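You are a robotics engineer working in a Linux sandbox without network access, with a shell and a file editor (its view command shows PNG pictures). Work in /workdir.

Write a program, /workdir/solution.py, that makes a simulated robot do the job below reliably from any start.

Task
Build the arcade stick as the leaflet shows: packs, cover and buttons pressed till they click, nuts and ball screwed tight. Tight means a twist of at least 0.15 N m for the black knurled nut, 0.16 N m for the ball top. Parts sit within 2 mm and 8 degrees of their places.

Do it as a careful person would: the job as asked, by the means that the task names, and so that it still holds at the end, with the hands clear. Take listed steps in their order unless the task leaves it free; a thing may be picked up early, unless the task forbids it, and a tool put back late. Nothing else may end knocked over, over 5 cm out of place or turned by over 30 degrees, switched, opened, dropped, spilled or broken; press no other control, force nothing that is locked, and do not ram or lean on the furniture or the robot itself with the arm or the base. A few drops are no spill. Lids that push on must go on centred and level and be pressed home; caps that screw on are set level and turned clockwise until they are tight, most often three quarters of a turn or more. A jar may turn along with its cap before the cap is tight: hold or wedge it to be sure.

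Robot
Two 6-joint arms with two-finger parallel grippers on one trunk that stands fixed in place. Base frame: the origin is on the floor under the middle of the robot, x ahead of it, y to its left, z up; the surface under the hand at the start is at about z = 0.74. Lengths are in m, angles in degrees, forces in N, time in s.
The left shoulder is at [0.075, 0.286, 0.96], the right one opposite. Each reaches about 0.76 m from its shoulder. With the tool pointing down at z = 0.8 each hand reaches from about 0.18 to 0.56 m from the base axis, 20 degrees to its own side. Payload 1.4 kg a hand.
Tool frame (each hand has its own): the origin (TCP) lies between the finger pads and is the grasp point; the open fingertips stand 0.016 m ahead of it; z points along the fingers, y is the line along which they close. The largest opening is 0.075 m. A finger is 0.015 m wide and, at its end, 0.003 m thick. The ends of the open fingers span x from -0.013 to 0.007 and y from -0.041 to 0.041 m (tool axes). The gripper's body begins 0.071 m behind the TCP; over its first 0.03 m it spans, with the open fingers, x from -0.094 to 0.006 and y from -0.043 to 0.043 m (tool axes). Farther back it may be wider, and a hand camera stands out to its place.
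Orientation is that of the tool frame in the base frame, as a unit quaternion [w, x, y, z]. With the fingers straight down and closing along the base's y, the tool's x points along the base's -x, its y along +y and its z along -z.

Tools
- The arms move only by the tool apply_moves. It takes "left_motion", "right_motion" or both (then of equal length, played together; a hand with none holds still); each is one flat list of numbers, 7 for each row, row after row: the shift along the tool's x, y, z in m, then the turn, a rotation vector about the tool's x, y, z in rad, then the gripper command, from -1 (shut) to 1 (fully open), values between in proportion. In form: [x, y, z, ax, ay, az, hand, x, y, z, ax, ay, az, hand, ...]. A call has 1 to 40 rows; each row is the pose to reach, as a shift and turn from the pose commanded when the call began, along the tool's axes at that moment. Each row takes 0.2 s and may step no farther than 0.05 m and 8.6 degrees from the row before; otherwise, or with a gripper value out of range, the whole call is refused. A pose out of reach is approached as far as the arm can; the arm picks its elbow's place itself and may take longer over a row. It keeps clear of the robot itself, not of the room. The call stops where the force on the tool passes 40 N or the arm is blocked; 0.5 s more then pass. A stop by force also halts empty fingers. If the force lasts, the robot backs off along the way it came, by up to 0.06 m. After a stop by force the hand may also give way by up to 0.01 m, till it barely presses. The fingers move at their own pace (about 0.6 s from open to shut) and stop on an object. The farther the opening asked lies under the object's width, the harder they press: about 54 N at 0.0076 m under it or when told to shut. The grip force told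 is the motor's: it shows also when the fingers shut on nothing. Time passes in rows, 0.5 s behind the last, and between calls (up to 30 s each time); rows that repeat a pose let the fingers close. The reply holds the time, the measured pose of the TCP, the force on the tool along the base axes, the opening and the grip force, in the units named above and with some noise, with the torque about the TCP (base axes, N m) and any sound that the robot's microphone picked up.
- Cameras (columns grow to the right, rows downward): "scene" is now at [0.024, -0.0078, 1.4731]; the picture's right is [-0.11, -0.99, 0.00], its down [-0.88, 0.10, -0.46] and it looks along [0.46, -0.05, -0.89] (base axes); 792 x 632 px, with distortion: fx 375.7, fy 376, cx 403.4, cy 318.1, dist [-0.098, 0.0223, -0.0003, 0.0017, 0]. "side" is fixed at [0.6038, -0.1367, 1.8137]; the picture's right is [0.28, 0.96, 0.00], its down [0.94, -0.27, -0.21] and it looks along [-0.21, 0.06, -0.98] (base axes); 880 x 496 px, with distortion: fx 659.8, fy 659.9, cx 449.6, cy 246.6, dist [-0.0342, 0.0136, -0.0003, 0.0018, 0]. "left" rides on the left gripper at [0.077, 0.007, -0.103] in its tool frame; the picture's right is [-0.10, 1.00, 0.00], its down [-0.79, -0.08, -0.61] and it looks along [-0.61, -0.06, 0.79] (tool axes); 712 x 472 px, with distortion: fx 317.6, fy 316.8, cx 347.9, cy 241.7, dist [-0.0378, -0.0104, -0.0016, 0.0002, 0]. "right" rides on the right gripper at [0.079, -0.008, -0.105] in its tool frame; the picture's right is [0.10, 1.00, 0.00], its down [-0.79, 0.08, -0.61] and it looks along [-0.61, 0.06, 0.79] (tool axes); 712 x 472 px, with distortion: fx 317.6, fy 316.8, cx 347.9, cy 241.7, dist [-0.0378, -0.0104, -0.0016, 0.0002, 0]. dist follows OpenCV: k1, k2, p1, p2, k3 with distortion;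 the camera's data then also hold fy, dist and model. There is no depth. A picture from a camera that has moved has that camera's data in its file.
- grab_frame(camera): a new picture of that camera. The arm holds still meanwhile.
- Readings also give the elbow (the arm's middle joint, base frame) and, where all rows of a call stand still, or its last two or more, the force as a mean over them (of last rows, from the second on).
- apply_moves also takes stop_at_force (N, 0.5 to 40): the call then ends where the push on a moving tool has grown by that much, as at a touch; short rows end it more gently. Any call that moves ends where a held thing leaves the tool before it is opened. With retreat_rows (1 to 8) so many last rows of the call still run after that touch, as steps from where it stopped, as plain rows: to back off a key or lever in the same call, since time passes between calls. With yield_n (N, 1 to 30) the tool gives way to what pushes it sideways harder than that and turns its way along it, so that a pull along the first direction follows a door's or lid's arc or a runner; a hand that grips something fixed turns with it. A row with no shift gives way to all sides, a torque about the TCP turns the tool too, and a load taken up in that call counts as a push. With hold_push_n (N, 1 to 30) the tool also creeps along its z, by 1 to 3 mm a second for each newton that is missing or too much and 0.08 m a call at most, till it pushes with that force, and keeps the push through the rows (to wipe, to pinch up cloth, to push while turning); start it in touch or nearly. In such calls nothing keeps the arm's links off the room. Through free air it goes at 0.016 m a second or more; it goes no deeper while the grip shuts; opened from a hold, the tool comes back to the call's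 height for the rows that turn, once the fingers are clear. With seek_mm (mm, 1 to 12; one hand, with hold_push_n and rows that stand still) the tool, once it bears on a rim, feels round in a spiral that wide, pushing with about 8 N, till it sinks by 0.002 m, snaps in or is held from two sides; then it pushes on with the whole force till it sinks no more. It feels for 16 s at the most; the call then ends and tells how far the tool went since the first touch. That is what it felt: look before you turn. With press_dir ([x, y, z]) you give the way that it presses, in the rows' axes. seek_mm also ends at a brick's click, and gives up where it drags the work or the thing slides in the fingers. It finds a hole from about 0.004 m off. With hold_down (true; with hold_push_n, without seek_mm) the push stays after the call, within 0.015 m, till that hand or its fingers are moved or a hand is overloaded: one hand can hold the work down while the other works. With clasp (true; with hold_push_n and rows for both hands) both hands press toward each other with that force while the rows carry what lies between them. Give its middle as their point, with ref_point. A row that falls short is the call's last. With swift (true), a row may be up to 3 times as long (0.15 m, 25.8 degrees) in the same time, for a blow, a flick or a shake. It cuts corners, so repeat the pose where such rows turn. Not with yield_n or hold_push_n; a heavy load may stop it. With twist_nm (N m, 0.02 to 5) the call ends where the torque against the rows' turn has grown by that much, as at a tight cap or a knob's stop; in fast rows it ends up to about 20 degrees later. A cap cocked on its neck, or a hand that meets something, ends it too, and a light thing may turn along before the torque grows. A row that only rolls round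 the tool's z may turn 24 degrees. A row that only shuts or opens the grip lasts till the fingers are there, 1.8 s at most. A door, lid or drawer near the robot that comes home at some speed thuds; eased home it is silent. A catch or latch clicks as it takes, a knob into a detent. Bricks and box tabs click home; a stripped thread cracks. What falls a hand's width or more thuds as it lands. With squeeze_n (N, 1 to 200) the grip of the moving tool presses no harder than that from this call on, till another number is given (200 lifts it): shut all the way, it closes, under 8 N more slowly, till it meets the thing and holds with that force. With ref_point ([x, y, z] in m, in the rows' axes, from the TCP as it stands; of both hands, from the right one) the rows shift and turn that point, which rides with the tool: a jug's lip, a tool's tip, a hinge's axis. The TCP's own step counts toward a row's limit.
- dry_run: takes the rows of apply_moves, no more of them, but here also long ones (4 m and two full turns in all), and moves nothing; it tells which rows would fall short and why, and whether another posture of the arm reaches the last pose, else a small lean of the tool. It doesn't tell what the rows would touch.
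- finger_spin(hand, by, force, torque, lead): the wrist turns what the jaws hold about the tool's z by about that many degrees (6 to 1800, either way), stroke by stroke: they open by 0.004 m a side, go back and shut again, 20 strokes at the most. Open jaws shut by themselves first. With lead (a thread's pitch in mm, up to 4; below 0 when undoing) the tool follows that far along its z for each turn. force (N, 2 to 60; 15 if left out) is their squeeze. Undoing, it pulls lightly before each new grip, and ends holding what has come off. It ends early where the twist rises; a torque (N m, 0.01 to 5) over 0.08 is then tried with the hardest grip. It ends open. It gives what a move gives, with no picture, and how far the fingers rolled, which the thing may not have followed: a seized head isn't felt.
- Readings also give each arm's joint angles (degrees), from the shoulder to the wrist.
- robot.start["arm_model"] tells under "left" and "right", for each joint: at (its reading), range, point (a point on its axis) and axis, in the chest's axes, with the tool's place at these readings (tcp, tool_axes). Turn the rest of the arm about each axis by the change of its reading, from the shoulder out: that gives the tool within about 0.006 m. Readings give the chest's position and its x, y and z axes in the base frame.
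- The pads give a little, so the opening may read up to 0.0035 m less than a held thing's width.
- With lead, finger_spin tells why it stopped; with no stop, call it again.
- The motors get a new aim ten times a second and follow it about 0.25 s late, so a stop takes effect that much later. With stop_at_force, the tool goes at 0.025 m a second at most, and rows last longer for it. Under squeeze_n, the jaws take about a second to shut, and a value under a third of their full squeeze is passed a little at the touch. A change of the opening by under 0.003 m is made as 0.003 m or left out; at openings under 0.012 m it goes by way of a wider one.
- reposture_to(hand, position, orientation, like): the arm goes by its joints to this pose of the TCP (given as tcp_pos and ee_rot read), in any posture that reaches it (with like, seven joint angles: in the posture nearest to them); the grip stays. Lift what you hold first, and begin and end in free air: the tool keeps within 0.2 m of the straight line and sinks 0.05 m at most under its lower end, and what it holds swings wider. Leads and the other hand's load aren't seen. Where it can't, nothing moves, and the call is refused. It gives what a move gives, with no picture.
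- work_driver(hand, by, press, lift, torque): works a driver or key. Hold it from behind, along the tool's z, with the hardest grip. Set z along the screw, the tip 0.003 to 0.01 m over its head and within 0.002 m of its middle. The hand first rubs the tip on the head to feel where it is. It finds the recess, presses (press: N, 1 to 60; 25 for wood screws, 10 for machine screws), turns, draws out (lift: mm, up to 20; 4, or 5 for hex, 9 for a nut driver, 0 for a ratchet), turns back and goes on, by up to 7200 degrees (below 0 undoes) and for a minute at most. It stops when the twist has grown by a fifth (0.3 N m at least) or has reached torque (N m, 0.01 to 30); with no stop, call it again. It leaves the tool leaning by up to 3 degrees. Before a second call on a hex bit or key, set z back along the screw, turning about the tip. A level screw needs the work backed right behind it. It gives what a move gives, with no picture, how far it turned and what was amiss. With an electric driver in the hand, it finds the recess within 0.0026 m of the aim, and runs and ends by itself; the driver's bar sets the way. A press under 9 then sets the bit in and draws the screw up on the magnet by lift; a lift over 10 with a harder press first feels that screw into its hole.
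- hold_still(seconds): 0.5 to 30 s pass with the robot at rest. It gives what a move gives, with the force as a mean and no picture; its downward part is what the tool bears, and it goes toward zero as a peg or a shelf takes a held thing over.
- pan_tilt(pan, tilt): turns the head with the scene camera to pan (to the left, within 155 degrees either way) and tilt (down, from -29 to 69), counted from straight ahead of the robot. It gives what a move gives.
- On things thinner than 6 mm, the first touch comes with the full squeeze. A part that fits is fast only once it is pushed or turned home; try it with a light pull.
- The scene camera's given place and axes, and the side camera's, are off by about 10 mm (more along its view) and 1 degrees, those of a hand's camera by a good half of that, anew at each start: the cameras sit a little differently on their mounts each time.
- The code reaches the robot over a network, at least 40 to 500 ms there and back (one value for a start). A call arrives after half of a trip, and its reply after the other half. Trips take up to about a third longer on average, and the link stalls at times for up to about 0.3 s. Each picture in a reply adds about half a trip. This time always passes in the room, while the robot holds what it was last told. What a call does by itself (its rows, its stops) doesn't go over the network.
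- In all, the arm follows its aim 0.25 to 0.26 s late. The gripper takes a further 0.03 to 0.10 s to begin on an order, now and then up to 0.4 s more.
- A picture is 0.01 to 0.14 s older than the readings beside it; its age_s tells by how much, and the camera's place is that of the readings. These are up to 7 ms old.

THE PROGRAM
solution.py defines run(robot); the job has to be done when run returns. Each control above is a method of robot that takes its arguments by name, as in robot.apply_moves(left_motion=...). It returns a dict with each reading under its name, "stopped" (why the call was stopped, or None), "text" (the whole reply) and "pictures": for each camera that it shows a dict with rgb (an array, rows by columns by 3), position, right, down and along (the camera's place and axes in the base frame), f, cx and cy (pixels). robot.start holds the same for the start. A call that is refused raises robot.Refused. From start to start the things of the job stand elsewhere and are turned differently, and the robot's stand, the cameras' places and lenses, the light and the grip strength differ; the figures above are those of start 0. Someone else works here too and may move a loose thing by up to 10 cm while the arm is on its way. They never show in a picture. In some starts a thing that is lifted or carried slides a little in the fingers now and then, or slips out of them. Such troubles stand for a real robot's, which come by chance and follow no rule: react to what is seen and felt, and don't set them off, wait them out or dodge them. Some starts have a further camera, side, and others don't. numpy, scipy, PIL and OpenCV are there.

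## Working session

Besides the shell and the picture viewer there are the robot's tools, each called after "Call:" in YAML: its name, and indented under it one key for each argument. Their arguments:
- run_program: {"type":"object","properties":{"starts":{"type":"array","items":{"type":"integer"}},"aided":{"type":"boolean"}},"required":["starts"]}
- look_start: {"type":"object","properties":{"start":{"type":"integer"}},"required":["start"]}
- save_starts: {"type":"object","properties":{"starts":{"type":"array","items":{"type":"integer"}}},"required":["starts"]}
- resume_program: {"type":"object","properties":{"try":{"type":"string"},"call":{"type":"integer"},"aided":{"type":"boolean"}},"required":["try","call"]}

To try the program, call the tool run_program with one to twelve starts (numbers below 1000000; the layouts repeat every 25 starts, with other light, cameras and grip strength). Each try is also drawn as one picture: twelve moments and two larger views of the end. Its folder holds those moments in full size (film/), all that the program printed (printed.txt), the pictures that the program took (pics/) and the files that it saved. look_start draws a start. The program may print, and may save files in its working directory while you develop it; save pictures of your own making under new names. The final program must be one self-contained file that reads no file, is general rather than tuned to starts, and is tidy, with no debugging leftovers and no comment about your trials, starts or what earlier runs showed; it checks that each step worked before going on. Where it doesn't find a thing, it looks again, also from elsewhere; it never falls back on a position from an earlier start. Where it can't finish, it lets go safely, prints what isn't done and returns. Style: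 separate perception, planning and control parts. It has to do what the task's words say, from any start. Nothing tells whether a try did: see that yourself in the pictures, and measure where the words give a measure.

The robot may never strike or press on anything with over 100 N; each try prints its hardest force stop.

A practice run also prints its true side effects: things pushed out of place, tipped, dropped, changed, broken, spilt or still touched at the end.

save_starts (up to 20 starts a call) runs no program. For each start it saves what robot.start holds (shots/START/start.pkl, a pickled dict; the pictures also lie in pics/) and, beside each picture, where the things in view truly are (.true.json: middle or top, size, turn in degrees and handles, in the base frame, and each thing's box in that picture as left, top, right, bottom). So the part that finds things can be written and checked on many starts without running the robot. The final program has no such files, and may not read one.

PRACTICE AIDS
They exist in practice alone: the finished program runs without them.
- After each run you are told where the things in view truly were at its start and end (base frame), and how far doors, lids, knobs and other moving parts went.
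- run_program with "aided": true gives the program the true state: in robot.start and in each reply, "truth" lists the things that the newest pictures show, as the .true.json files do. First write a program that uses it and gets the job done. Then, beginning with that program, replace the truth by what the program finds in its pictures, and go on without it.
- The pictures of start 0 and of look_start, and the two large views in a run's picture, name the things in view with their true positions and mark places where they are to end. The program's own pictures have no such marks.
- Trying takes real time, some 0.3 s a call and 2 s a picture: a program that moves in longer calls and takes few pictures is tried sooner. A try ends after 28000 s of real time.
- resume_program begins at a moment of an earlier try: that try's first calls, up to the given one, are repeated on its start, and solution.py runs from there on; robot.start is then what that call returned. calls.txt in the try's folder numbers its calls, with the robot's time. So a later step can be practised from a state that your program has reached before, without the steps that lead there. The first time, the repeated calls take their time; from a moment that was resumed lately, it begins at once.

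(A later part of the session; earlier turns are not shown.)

```bash
cd /workdir && ls -la . src dev runs && wc -l src/* dev/*.py && cat src/a_geometry.py src/b_arm.py
```

```text
.:
total 48
drwxr-xr-x  9 agent agent  4096 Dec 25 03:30 .
drwxr-xr-x 22 root  root   4096 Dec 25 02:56 ..
drwxr-xr-x  2 agent agent  4096 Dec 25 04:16 dev
drwxr-xr-x  2 agent agent  4096 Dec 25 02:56 pics
drwxr-xr-x 12 agent agent  4096 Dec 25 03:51 runs
drwxr-xr-x 27 agent agent  4096 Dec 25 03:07 shots
-rw-r--r--  1 agent agent 11683 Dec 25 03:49 solution.py
drwxr-xr-x  2 agent agent  4096 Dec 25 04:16 src
drwxr-xr-x  3 agent agent  4096 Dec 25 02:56 start0
drwxr-xr-x  3 agent agent  4096 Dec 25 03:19 v

dev:
total 504
drwxr-xr-x 2 agent agent   4096 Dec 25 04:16 .
drwxr-xr-x 9 agent agent   4096 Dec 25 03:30 ..
-rw-r--r-- 1 agent agent   1600 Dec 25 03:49 arm0.py
-rw-r--r-- 1 agent agent   1756 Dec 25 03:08 base0.py
-rw-r--r-- 1 agent agent 355334 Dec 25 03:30 cal.pkl
-rw-r--r-- 1 agent agent   1452 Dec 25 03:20 cam0.py
-rw-r--r-- 1 agent agent   6139 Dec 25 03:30 caseba.py
-rw-r--r-- 1 agent agent   2625 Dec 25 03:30 core0.py
-rw-r--r-- 1 agent agent    647 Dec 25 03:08 e1.py
-rw-r--r-- 1 agent agent   1803 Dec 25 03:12 e2.py
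-rw-r--r-- 1 agent agent   2073 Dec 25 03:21 e3.py
-rw-r--r-- 1 agent agent   2691 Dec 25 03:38 e4.py
-rw-r--r-- 1 agent agent   2473 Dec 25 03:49 e5.py
-rw-r--r-- 1 agent agent   5358 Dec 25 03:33 fingba.py
-rw-r--r-- 1 agent agent   1728 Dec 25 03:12 kin0.py
-rw-r--r-- 1 agent agent   3408 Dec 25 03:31 kinfit.py
-rw-r--r-- 1 agent agent   1335 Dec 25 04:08 lib.py
-rw-r--r-- 1 agent agent    844 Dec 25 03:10 mont.py
-rw-r--r-- 1 agent agent   2339 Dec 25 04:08 t_cal.py
-rw-r--r-- 1 agent agent   3790 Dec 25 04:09 t_dims.py
-rw-r--r-- 1 agent agent   2172 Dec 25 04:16 t_plan.py
-rw-r--r-- 1 agent agent  65949 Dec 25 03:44 truth.pkl

runs:
total 48
drwxr-xr-x 12 agent agent 4096 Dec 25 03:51 .
drwxr-xr-x  9 agent agent 4096 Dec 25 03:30 ..
drwxr-xr-x  4 agent agent 4096 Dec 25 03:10 003_start0
drwxr-xr-x  4 agent agent 4096 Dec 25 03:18 004_start0
drwxr-xr-x  4 agent agent 4096 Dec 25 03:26 005_start0
drwxr-xr-x  4 agent agent 4096 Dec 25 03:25 005_start20
drwxr-xr-x  4 agent agent 4096 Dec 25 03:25 005_start4
drwxr-xr-x  4 agent agent 4096 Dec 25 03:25 005_start9
drwxr-xr-x  4 agent agent 4096 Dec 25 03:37 006_start0
drwxr-xr-x  4 agent agent 4096 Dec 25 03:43 007_start0
drwxr-xr-x  4 agent agent 4096 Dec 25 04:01 008_start0
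drwxr-xr-x  4 agent agent 4096 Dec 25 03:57 008_start3

src:
total 76
drwxr-xr-x 2 agent agent  4096 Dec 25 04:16 .
drwxr-xr-x 9 agent agent  4096 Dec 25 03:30 ..
-rw-r--r-- 1 agent agent  3689 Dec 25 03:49 a_geometry.py
-rw-r--r-- 1 agent agent  3921 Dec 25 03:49 b_arm.py
-rw-r--r-- 1 agent agent  6012 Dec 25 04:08 c_shapes.py
-rw-r--r-- 1 agent agent  9586 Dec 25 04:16 d_things.py
-rw-r--r-- 1 agent agent  9958 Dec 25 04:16 e_pictures.py
-rw-r--r-- 1 agent agent  7087 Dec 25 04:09 f_calibration.py
-rw-r--r-- 1 agent agent  2818 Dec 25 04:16 g_world.py
-rw-r--r-- 1 agent agent 13228 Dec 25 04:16 i_planning.py
   131 src/a_geometry.py
    74 src/b_arm.py
   130 src/c_shapes.py
   172 src/d_things.py
   192 src/e_pictures.py
   130 src/f_calibration.py
    65 src/g_world.py
   229 src/i_planning.py
    28 dev/arm0.py
    31 dev/base0.py
    23 dev/cam0.py
    91 dev/caseba.py
    45 dev/core0.py
    15 dev/e1.py
    29 dev/e2.py
    36 dev/e3.py
    43 dev/e4.py
    37 dev/e5.py
    75 dev/fingba.py
    32 dev/kin0.py
    53 dev/kinfit.py
    19 dev/lib.py
    19 dev/mont.py
    30 dev/t_cal.py
    42 dev/t_dims.py
    33 dev/t_plan.py
  1804 total
"""Builds the arcade stick that the leaflet shows.

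The file has five parts: geometry and models, perception, planning, control, and the job itself.
Lengths are in metres and angles in degrees. A pose is a 4 x 4 matrix; most helpers take stacks of them.
"""
import itertools
from dataclasses import dataclass, field

import cv2
import numpy as np
from scipy.spatial.transform import Rotation

cv2.setNumThreads(1)

# ======================================================================================================================
# Geometry
# ======================================================================================================================

MM = 1e-3
DEG = np.pi / 180
X, Y, Z = np.eye(3)


def norm(v):
    return np.linalg.norm(v, axis=-1)


def unit(v):
    v = np.asarray(v, float)
    return v / np.maximum(norm(v), 1e-12)[..., None]


def dot(a, b):
    return (a * b).sum(-1)


def angle_between(a, b):
    return np.arccos(np.clip(dot(unit(a), unit(b)), -1, 1)) / DEG


def pose(rotation=np.eye(3), place=(0, 0, 0)):
    rotation, place = np.asarray(rotation, float), np.asarray(place, float)
    result = np.zeros(np.broadcast_shapes(rotation.shape[:-2], place.shape[:-1]) + (4, 4))
    result[..., :3, :3], result[..., :3, 3], result[..., 3, 3] = rotation, place, 1
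    return result


def shift(x=0.0, y=0.0, z=0.0):
    return pose(place=np.stack(np.broadcast_arrays(x, y, z), -1))


def rotation_of(vector):
    vector = np.array(vector, float)
    return Rotation.from_rotvec(vector.reshape(-1, 3)).as_matrix().reshape(vector.shape[:-1] + (3, 3))


def turn(axis, degrees):
    return pose(rotation_of(np.asarray(degrees, float)[..., None] * DEG * axis))


def twist(step):
    """The pose of a shift and a rotation vector."""
    step = np.asarray(step, float)
    return pose(rotation_of(step[..., 3:]), step[..., :3])


def untwist(frame):
    vector = Rotation.from_matrix(frame[..., :3, :3].reshape(-1, 3, 3)).as_rotvec()
    return np.concatenate([place_of(frame), vector.reshape(frame.shape[:-2] + (3,))], -1)


def place_of(frame):
    return frame[..., :3, 3]


def axis_of(frame, index=2):
    return frame[..., :3, index]


def inverse(frame):
    rotation = np.swapaxes(frame[..., :3, :3], -1, -2)
    return pose(rotation, -(rotation @ frame[..., :3, 3:])[..., 0])


def swing(frame, vectors):
    return np.asarray(vectors, float) @ np.swapaxes(frame[..., :3, :3], -1, -2)


def carry(frame, points):
    return swing(frame, points) + (place_of(frame) if frame.ndim == 2 else place_of(frame)[..., None, :])


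def moved(frame, offset):
    return pose(place=offset) @ frame


def about(point, rotation):
    return pose(place=point) @ rotation @ pose(place=-np.asarray(point))


def swing_onto(start, end):
    """The shortest turn that takes one direction to another."""
    normal = np.cross(start, end)
    normal = np.where(norm(normal)[..., None] < 1e-9, np.cross(start, [0.48, 0.6, 0.64]), normal)
    return turn(unit(normal), angle_between(start, end))


def between(first, second, shares):
    step = untwist(inverse(first) @ second)
    return first @ twist(np.multiply.outer(shares, step))


def gap(first, second):
    """Distance and angle between two poses."""
    step = untwist(inverse(first) @ second)
    return norm(step[..., :3]), norm(step[..., 3:]) / DEG


def grid(*ranges):
    return np.stack(np.meshgrid(*ranges, indexing="ij"), -1).reshape(-1, len(ranges))


def products(first, second):
    return (first.reshape(-1, 1, 4, 4) @ second.reshape(1, -1, 4, 4)).reshape(-1, 4, 4)


def circle(count):
    angles = np.arange(count) * 2 * np.pi / count
    return np.stack([np.cos(angles), np.sin(angles)], -1)


# ======================================================================================================================
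# Model of the arms
# ======================================================================================================================

SIDES = {"left": 1.0, "right": -1.0}
JOINT_LIMITS = np.array([[-148, 173], [-88, 118], [2, 175], [-88, 88], [2, 178], [-118, 118]], float)
UPPER_ARM, FOREARM, FOREARM_BEND, WRIST, HAND, FINGER_BEND = 0.264, 0.245, 0.06, 0.074, 0.1663, 0.044
SHOULDER_ARM = 0.02
FULL_OPENING = 0.075
POINTING_DOWN = turn(Y, 180)
LINK_MASSES = np.array([1.2, 1.0, 0.45, 0.35, 0.7])


def shoulder_of(hand):
    return np.array([0.06, 0.3 * SIDES[hand], 0.96])


def tool_pose(place, yaw, pitch=0.0):
    """The fingers point down, leaning away from the hand's camera by `pitch`."""
    return pose(place=place) @ turn(Z, yaw) @ turn(Y, -np.asarray(pitch, float)) @ POINTING_DOWN


def chain(hand, joints):
    """The tool's pose, and a point on each joint's axis and its direction."""
    side, q = SIDES[hand], np.moveaxis(np.asarray(joints, float), -1, 0)
    links = [(shoulder_of(hand), -side * Z, q[0]), (SHOULDER_ARM * X, Y, q[1]), (UPPER_ARM * Z, Y, q[2] - 90),
             (FOREARM * X + FOREARM_BEND * Z, Y, q[3]), (WRIST * X, side * Z, q[4] - 90), (HAND / 2 * X, -side * X, q[5])]
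    frame, points, axes = np.eye(4), [], []
    for offset, axis, angle in links:
        frame = frame @ pose(place=offset) @ turn(axis, angle)
        points.append(place_of(frame))
        axes.append(frame[..., :3, :3] @ axis)
    tool = frame @ shift(HAND / 2) @ turn(Y, 90) @ shift(FINGER_BEND)
    return tool, np.stack(points, -2), np.stack(axes, -2)


def solve_joints(hand, tool):
    """The joint angles that give a pose of the tool; NaN where it is too far away."""
    side, along, across = SIDES[hand], axis_of(tool), axis_of(tool, 0)
    wrist = place_of(tool) - HAND * along - FINGER_BEND * across - shoulder_of(hand)
    heading = np.arctan2(wrist[..., 1], wrist[..., 0])
    outward = np.stack([np.cos(heading), np.sin(heading), 0 * heading], -1)
    sideways = np.cross(Z, outward)
    yaw = np.arcsin(np.clip(dot(along, sideways), -1, 1))
    pitch = np.arctan2(-along[..., 2], dot(along, outward))
    pitch = np.where(pitch < -np.pi / 2, pitch + 2 * np.pi, pitch)
    out, up = dot(wrist, outward) - SHOULDER_ARM - WRIST * np.cos(pitch), wrist[..., 2] + WRIST * np.sin(pitch)
    forearm = np.hypot(FOREARM, FOREARM_BEND)
    cosine = (out ** 2 + up ** 2 - UPPER_ARM ** 2 - forearm ** 2) / (2 * UPPER_ARM * forearm)
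    bend = np.arccos(np.where(abs(cosine) <= 1, cosine, np.nan))
    shoulder = np.arctan2(out, up) - np.arctan2(forearm * np.sin(bend), UPPER_ARM + forearm * np.cos(bend))
    elbow = bend + np.arctan2(FOREARM_BEND, FOREARM)
    unrolled = -np.sin(pitch)[..., None] * outward - np.cos(pitch)[..., None] * Z
    roll = np.arctan2(dot(np.cross(unrolled, across), along), dot(unrolled, across))
    return np.stack([-side * heading, shoulder, elbow, pitch - shoulder - elbow + np.pi / 2,
                     np.pi / 2 + side * yaw, -side * roll], -1) / DEG


def jacobian(hand, joints):
    """Shift and turn of the tool (rows) for a radian of each joint (columns)."""
    tool, points, axes = chain(hand, joints)
    return np.swapaxes(np.concatenate([np.cross(axes, place_of(tool)[..., None, :] - points), axes], -1), -1, -2)


def gravity_torques(hand, joints):
    tool, points, axes = chain(hand, joints)
    gripper = place_of(tool @ shift(-0.03, 0, -0.095))
    centres = np.stack([points[..., 1:3, :].mean(-2), points[..., 2:4, :].mean(-2), points[..., 4, :],
                        points[..., 5, :], gripper], -2)
    moments = np.cross(centres[..., None, :, :] - points[..., None, :], -9.81 * LINK_MASSES[:, None] * Z)
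    borne = np.arange(1, 6) >= np.arange(6)[:, None]
    return (dot(moments, axes[..., None, :]) * borne).sum(-1)
```

```bash
cd /workdir && cat src/c_shapes.py src/d_things.py
```

```text
# ======================================================================================================================
# Shapes
# ======================================================================================================================

BRIGHT = np.ones(3) / 3
SMOOTH, CREASE, MARK = range(3)
EDGE = np.dtype([("point", float, 3), ("tangent", float, 3), ("outward", float, 3), ("faces", float, (2, 3)),
                 ("tint", float, 3), ("sort", int), ("piece", int)])


def edge_samples(starts, ends, spacing, **fields):
    """Points along straight edges, each with the fields of its edge."""
    starts, ends = np.reshape(starts, (-1, 3)), np.reshape(ends, (-1, 3))
    counts = np.maximum(1, np.round(norm(ends - starts) / spacing)).astype(int)
    edges = np.zeros(len(starts), EDGE)
    edges["point"], edges["tangent"], edges["piece"] = starts, ends - starts, -1
    for name, value in fields.items():
        edges[name] = value
    edges = np.repeat(edges, counts)
    edges["point"] += edges["tangent"] * np.concatenate([(np.arange(n) + 0.5) / n for n in counts])[:, None]
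    edges["tangent"] = unit(edges["tangent"])
    return edges


def rectangle(half_x, half_y):
    return np.array([[1, 1], [-1, 1], [-1, -1], [1, -1]]) * [half_x, half_y]


def level(outline, z):
    return np.c_[outline, np.full(len(outline), z)] * MM


def mark(outline, z, tint, facing=1, spacing=3):
    """The border of a hole or label (mm) on a level face. `tint` weighs the colours that are stronger inside it."""
    starts = level(outline, z)
    ends = np.roll(starts, -1, 0)
    return edge_samples(starts, ends, spacing * MM, outward=unit(np.cross(ends - starts, Z)), faces=facing * Z,
                        tint=tint, sort=MARK)


class Piece:
    """A convex solid, given as level outlines from the bottom up."""

    def __init__(self, rings, is_round):
        self.rings, self.is_round = np.array(rings), is_round
        self.corners = self.rings.reshape(-1, 3)
        self.following = np.roll(self.rings, -1, 1)
        self.walls = unit(np.cross((self.following - self.rings)[:-1], np.diff(self.rings, axis=0)))
        self.normals = np.vstack([self.walls.reshape(-1, 3), Z, -Z])
        self.offsets = (self.corners @ self.normals.T).max(0)
        self.middle = (self.corners.max(0) + self.corners.min(0)) / 2
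        self.half = np.ptp(self.corners, axis=0) / 2

    def edges(self, spacing):
        cap = np.broadcast_to(Z, self.walls[:1].shape)
        tiers = np.concatenate([-cap, self.walls, cap])
        starts = np.concatenate([self.rings, self.rings[:-1]])
        ends = np.concatenate([self.following, self.rings[1:]])
        faces = np.concatenate([np.stack([tiers[:-1], tiers[1:]], -2),
                                np.stack([np.roll(self.walls, 1, 1), self.walls], -2)]).reshape(-1, 2, 3)
        sort = np.where(angle_between(faces[:, 0], faces[:, 1]) > 50, CREASE, SMOOTH)
        return edge_samples(starts, ends, spacing, faces=faces, outward=unit(faces.sum(1)), sort=sort)

    def crossing(self, eyes, points):
        """Whether each line of sight meets the solid, and at what share of the way to its point."""
        rate = (points - eyes) @ self.normals.T
        share = (self.offsets - 0.1 * MM - eyes @ self.normals.T) / np.where(abs(rate) < 1e-9, 1e-9, rate)
        enters, leaves = np.where(rate < 0, share, -np.inf).max(-1), np.where(rate > 0, share, np.inf).min(-1)
        return enters < leaves, enters

    def distance(self, points):
        """From the box or cylinder round the solid; below zero inside it."""
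        points = abs(points - self.middle)
        if self.is_round:
            beyond = np.stack([np.hypot(points[..., 0], points[..., 1]), points[..., 2]], -1) - self.half[1:]
        else:
            beyond = points - self.half
        return norm(np.maximum(beyond, 0)) + np.minimum(beyond.max(-1), 0)


def lathe(*profile):
    """A turned piece, from pairs of radius and height in mm."""
    return Piece([level(circle(32) * radius, z) for radius, z in profile], True)


def rod(radius, bottom, top):
    return lathe((radius, bottom), (radius, top))


def block(length, width, bottom, top, at=(0, 0)):
    return Piece([level(rectangle(length / 2, width / 2) + at, z) for z in (bottom, top)], False)


class Shape:
    """Convex pieces and marks, with the edges that a camera can see of them."""

    def __init__(self, pieces, marks=(), tint=(0, 0, 0), spacing=3):
        self.pieces, self.tint = list(pieces), np.array(tint, float)
        edges = [piece.edges(spacing * MM) for piece in self.pieces]
        for index, own in enumerate(edges):
            own["piece"] = index
        self.edges = np.concatenate(edges + list(marks))
        self.corners = np.vstack([piece.corners for piece in self.pieces] or [self.edges["point"]])
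        self.radius = norm(self.corners).max()

    def seen_from(self, eye):
        """The edges in view. Those of the outline take the shape's tint."""
        facing = dot(self.edges["faces"], (eye - self.edges["point"])[:, None]) > 0
        facing |= ~self.edges["faces"].any(-1)
        outline = facing[:, 0] != facing[:, 1]
        chosen = outline | (facing[:, 0] & (self.edges["sort"] != SMOOTH))
        edges, outline = self.edges[chosen], outline[chosen]
        hidden = np.zeros(len(edges), bool)
        for index, piece in enumerate(self.pieces if len(self.pieces) > 1 else ()):
            meets, share = piece.crossing(eye, edges["point"])
            meets &= edges["piece"] != index
            hidden |= meets & (share < 0.999)
            outline &= ~meets
        edges["tint"][outline] = self.tint
        edges["sort"][outline] = MARK
        return edges[~hidden]

    def distance(self, points):
        return np.min([piece.distance(points) for piece in self.pieces], 0)

    def depth(self, frame):
        """How far the shape reaches below its origin when it is turned like `frame`."""
        return -(frame[..., 2, :3] @ self.corners.T).min(-1)


# ======================================================================================================================
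# The hand and the things of the job (dimensions in mm)
# ======================================================================================================================

TABLE_TOP, MAT_TOP, CASE_TOP = 0.740, 0.748, 0.798
FINGERTIP = 16 * MM
FINGER_RIDGE = np.array([[4.95, 2.79, 16.2], [5.09, 7.62, -11.25], [5.6, 22.1, -47.35]]) * MM
FINGER_BACK = np.array([[4.93, 0.06, 15.95], [-5.99, 0.1, 16.0], [-18.61, 0.08, 1.85], [-41.5, 1.57, -24.0]]) * MM


def finger_outline(opening):
    """The edges of the dark fingers that stand out against the room in the hand's own camera."""
    edges = []
    for side, (line, outward) in itertools.product((1, -1), ((FINGER_RIDGE, Y), (FINGER_BACK, -Y))):
        line = (line + opening / 2 * Y) * [1, side, 1]
        edges.append(edge_samples(line[:-1], line[1:], 2.5 * MM, outward=side * outward, tint=-BRIGHT, sort=MARK))
    return Shape([], edges)


def hand_hulls(opening):
    """Convex pieces that cover the fingers and the gripper's body in the hand's own camera."""
    sections = [[(x, y, z) for x in (front, back) for y in (-0.3, thick)] for front, back, thick, z in
                ((5.3, -6.5, 3.1, 16.5), (5.5, -30, 7.9, -11), (9, -75, 30, -64))]
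    fingers = [(np.vstack(sections[i:i + 2]) * MM + opening / 2 * Y) * [1, side, 1] for i in (0, 1) for side in (1, -1)]
    return fingers + [block(110, 130, -85, -58, at=(-43, 0)).corners]


def finger_spheres():
    """Spheres (x, y, z, radius) that fill the finger whose pad lies in the plane y = 0."""
    spheres = []
    for z in (14.6, 11, 6, 0, -7, -15, -25, -37, -50):
        radius = np.interp(z, (-53, -11, 16), (24.7, 7.6, 2.8)) / 2
        front, back = 6 - radius, np.interp(z, (-41, 2, 16), (-57, -19, -6.5)) + radius
        spheres += [(x, radius, z, radius) for x in np.linspace(back, front, int((front - back) / (radius + 2.5)) + 2)]
    return np.array(spheres) * MM


FINGER_SPHERES = finger_spheres()
BODY_SPHERES = np.array([(x, y, -88, 21) for x in (-79, -56, -33, -10) for y in (-33, -11, 11, 33)]
                        + [(-44, 0, -125, 44), (-44, 0, -175, 47), (-44, 0, -235, 52), (15, 0, -120, 17),
                           (45, 0, -115, 17), (78, 0, -104, 28)]) * MM


def hand_spheres(opening):
    finger = FINGER_SPHERES + [0, opening / 2, 0, 0]
    return np.vstack([finger, finger * [1, -1, 1, 1], BODY_SPHERES])


LARGE_HOLES = [(-4, -8), (10, -45), (10, -82), (4, -119), (-42, -8), (-28, -45), (-28, -82), (-34, -119)]
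SMALL_HOLES = [(62, -45), (62, -82), (62, -119)]
BATTERY_BAY, ENCODER_BAY, COVER_PLACE, LEVER_HOLE = (62, 103), (62, 48), (62, 76.5), (-28, 92)
STUDS = [(14, 92), (-70, 92)]

CASE_FACE = Shape([], [
    *[mark(circle(24) * 15 + at, 0, -BRIGHT, spacing=5) for at in LARGE_HOLES],
    *[mark(circle(24) * 12 + at, 0, -BRIGHT, spacing=5) for at in SMALL_HOLES],
    mark(rectangle(14.5, 24.5) + BATTERY_BAY, 0, -BRIGHT, spacing=5),
    mark(rectangle(14.5, 21.5) + ENCODER_BAY, 0, -BRIGHT, spacing=5),
    mark(rectangle(21.6, 21.6) + LEVER_HOLE, 0, -BRIGHT, spacing=5),
    mark(rectangle(2.1, 72) + (-75.8, -57.5), 0, -Y, spacing=8),
    mark(rectangle(95, 150), 0, BRIGHT, spacing=8)])
CASE_BODY = Shape([block(190, 300, -50, 0)])
CASE_STUDS = Shape([block(5, 5, 0, 12, at) for at in STUDS] + [block(36, 3, 0, 4, (62, y)) for y in (20, 133)])

# The bench round the case, in the case's frame: the mat's and the table's outlines and what stands on them.
MAT_AREA, TABLE_AREA = np.array([[-176, -370], [124, 370]]) * MM, np.array([[-201, -620], [330, 485]]) * MM
MAT = Shape([block(300, 740, -58, -50, (-26, 0))], tint=-BRIGHT, spacing=10)
TABLE = Shape([block(546, 1300, -100, -58, (72, -165))], spacing=100)
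PEGS = Shape([block(6, 6, -50, -41, (-64, y)) for y in (195, 315)])
WASHER_STAND, WASHER_STAND_PLACE = Shape([rod(10, -50, -41.5), rod(5.5, -41.5, -37.5)]), (-0.064, 0.255, 0)
CARD = Shape([block(12, 86, -50, -4, (120, 325))])
LEAFLET, LEAFLET_POSE = Shape([block(60, 424, -10, 302, (25, 0))], spacing=100), shift(0.135, 0, -0.05) @ turn(Y, 33)
CHEST = Shape([block(320, 860, 790, 882), block(120, 120, 882, 1500)], spacing=100)
SHOULDER = Shape([rod(75, -80, 300)], spacing=100)


def pinches(height, bite, width, closings=np.eye(4), cost=0.0):
    """Grasps that shut on a point of a part's axis, leaning by any angle; the fingertips pass it by `bite`."""
    tools = turn(Y, np.arange(0, 360, 7.5)) @ shift(0.3 * bite * MM, 0, bite * MM - FINGERTIP)
    return [(frame, width * MM, cost) for frame in shift(z=height * MM) @ products(closings, tools)]


class Kind:
    """A sort of part: its shape, how it may be grasped, the spins that leave it as it was, and how it can rest."""

    def __init__(self, name, shape, grasps, spins, rests):
        self.name, self.shape, self.spins, self.rests = name, shape, turn(Z, np.arange(spins) * 360 / spins), rests
        self.is_round = spins > 2
        frames, widths, costs = map(np.array, zip(*grasps))
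        free = np.ones(len(frames), bool)
        for width in np.unique(widths):
            spheres, chosen = hand_spheres(width + 2 * MM), widths == width
            free[chosen] = (shape.distance(carry(frames[chosen], spheres[:, :3])) - spheres[:, 3]).min(1) > 0
        self.grasps, self.widths, self.costs = frames[free], widths[free], costs[free]


UPRIGHT, ON_END, ON_SIDE, UPSIDE_DOWN = np.eye(4), turn(Y, 90), turn(X, 90), turn(X, 180)
BOTH_WAYS, CROSSWISE, FLATWISE = turn(Z, [0, 180]), turn(Z, [90, 270]), turn(X, [90, 270])
TINTS = {name: np.array(tint) / 2 for name, tint in dict(
    red=(1, -0.6, -0.4), orange=(0.8, 0, -0.8), yellow=(0.45, 0.45, -0.9), green=(-0.7, 1, -0.3),
    blue=(-0.8, 0, 0.8), purple=(0.25, -0.9, 0.65), white=2 * BRIGHT).items()}


def button(colour, hole):
    pieces = [lathe((hole - 1.5, -14.5), (hole - 0.35, -12.6), (hole - 0.35, 6.5)), rod(hole + 1.45, 6.5, 9.6),
              lathe((hole - 2.7, 9.6), (hole - 2.7, 12.6), (0.7 * hole - 2, 13.9), (2, 14.5))]
    grasps = pinches(8, 4, 2 * hole + 3) + pinches(8, 7, 2 * hole + 3, cost=-0.3)
    return Kind(f"{colour} button", Shape(pieces, tint=TINTS[colour]), grasps, 24, [UPRIGHT, turn(Y, 85), UPSIDE_DOWN])


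def pack(name, length, colour, stripe):
    shape = Shape([block(length - 0.3, 27.5, -9, 8.8)], [mark(rectangle(4, 11) + (length / 2 - 6.2, 0), 8.8, TINTS[stripe])],
                  TINTS[colour])
    grasps = (pinches(5, 3, 28, BOTH_WAYS) + pinches(5, 3, length, CROSSWISE, 0.5) + pinches(0, 4, 28, BOTH_WAYS, 0.5)
              + pinches(0, 4, length, CROSSWISE, 1) + pinches(0, 4, 18, FLATWISE, 1))
    return Kind(name, shape, grasps, 1, [UPRIGHT, ON_SIDE, inverse(ON_SIDE), UPSIDE_DOWN])


def bore(radius, z, facing=1):
    return mark(circle(16) * radius, z, -BRIGHT, facing)


BALL_RADIUS, BALL_FOOT = 17.5, -15.5
BALL_PROFILE = [(BALL_RADIUS * np.sin(a), -BALL_RADIUS * np.cos(a)) for a in np.linspace(27.7, 174, 12) * DEG]

BATTERY = pack("battery pack", 48, "blue", "red")
ENCODER = pack("encoder", 42, "purple", "white")
COVER = Kind("bay cover", Shape([block(120.6, 41.8, -7, 6.9)], spacing=4), pinches(2, 4, 42), 2, [UPRIGHT, UPSIDE_DOWN])
LEVER = Kind("lever unit", Shape([block(40, 40, -34.5, -9), block(104, 54, -9, -6), rod(4.55, -6, 25.3), rod(2.6, 25.3, 34.3)],
                                 [mark(circle(12) * 3 + (x, 0), -6, -BRIGHT) for x in (-42, 42)], spacing=4),
             pinches(15, 9, 9, turn(Z, np.arange(0, 180, 15))), 2, [UPRIGHT])
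NUT = Kind("nut", Shape([rod(6, -7, -3), rod(10.85, -3, 7)], [bore(2.7, 7), bore(2.7, -7, -1)]),
           pinches(2, 5, 22) + pinches(2, 3, 22, cost=0.5), 24, [UPRIGHT, ON_END, UPSIDE_DOWN])
SLEEVE = Kind("sleeve", Shape([rod(6.85, -14.5, 14.4)], [bore(4.8, 14.4), bore(4.8, -14.5, -1)], BRIGHT),
              pinches(5, 7, 14) + pinches(0, 4, 14, cost=0.5), 24, [UPRIGHT, ON_END])
WASHER = Kind("dust washer", Shape([rod(19, -1, 1)], [mark(circle(16) * 7.5, 1, 0 * BRIGHT)]),
              pinches(0, 3.5, 38), 24, [UPRIGHT])
BALL = Kind("ball top", Shape([lathe(*BALL_PROFILE)], [bore(3.1, BALL_FOOT, -1)], TINTS["red"]),
            pinches(0, 8, 35) + pinches(0, 8, 35, turn(X, [-40, -20, 20, 40]), 0.7), 24,
            [UPRIGHT] + list(turn(Y, [60, 90, 120, 150])))
BUTTONS = {colour: button(colour, 15) for colour in ("red", "yellow", "green", "blue")}
BUTTONS.update({colour: button(colour, 12) for colour in ("white", "orange")})


@dataclass
class Step:
    """One part's place on the case. Coming down, it meets its counterpart `entry` above that place, and the hand
    takes it down to `let_go` above it."""
    kind: Kind
    seat: np.ndarray
    entry: float
    let_go: float
    finish: str


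def make_step(kind, at, z, entry, let_go, finish, yaw=0):
    return Step(kind, shift(at[0] * MM, at[1] * MM, z * MM) @ turn(Z, yaw), entry * MM, let_go * MM, finish)


LEAFLET_STEPS = [
    make_step(BATTERY, BATTERY_BAY, 0, 9, 3, "press", 90),
    make_step(ENCODER, ENCODER_BAY, 0, 9, 3, "press", 90),
    make_step(COVER, COVER_PLACE, 7, 9, 1, "press", 90),
    make_step(LEVER, LEVER_HOLE, 9, 26, 0, "none"),
    *[make_step(NUT, at, 10, 9, 6, "screw") for at in STUDS],
    make_step(SLEEVE, LEVER_HOLE, 17.5, 40, 1, "none"),
    make_step(WASHER, LEVER_HOLE, 4, 40, 7, "none"),
    make_step(BALL, LEVER_HOLE, 49.8, 9, 6, "screw"),
    *[make_step(BUTTONS[colour], at, -6.5, 21, 10, "press") for colour, at in zip(
        "white orange white red yellow green blue green blue red yellow".split(), SMALL_HOLES + LARGE_HOLES)]]
```

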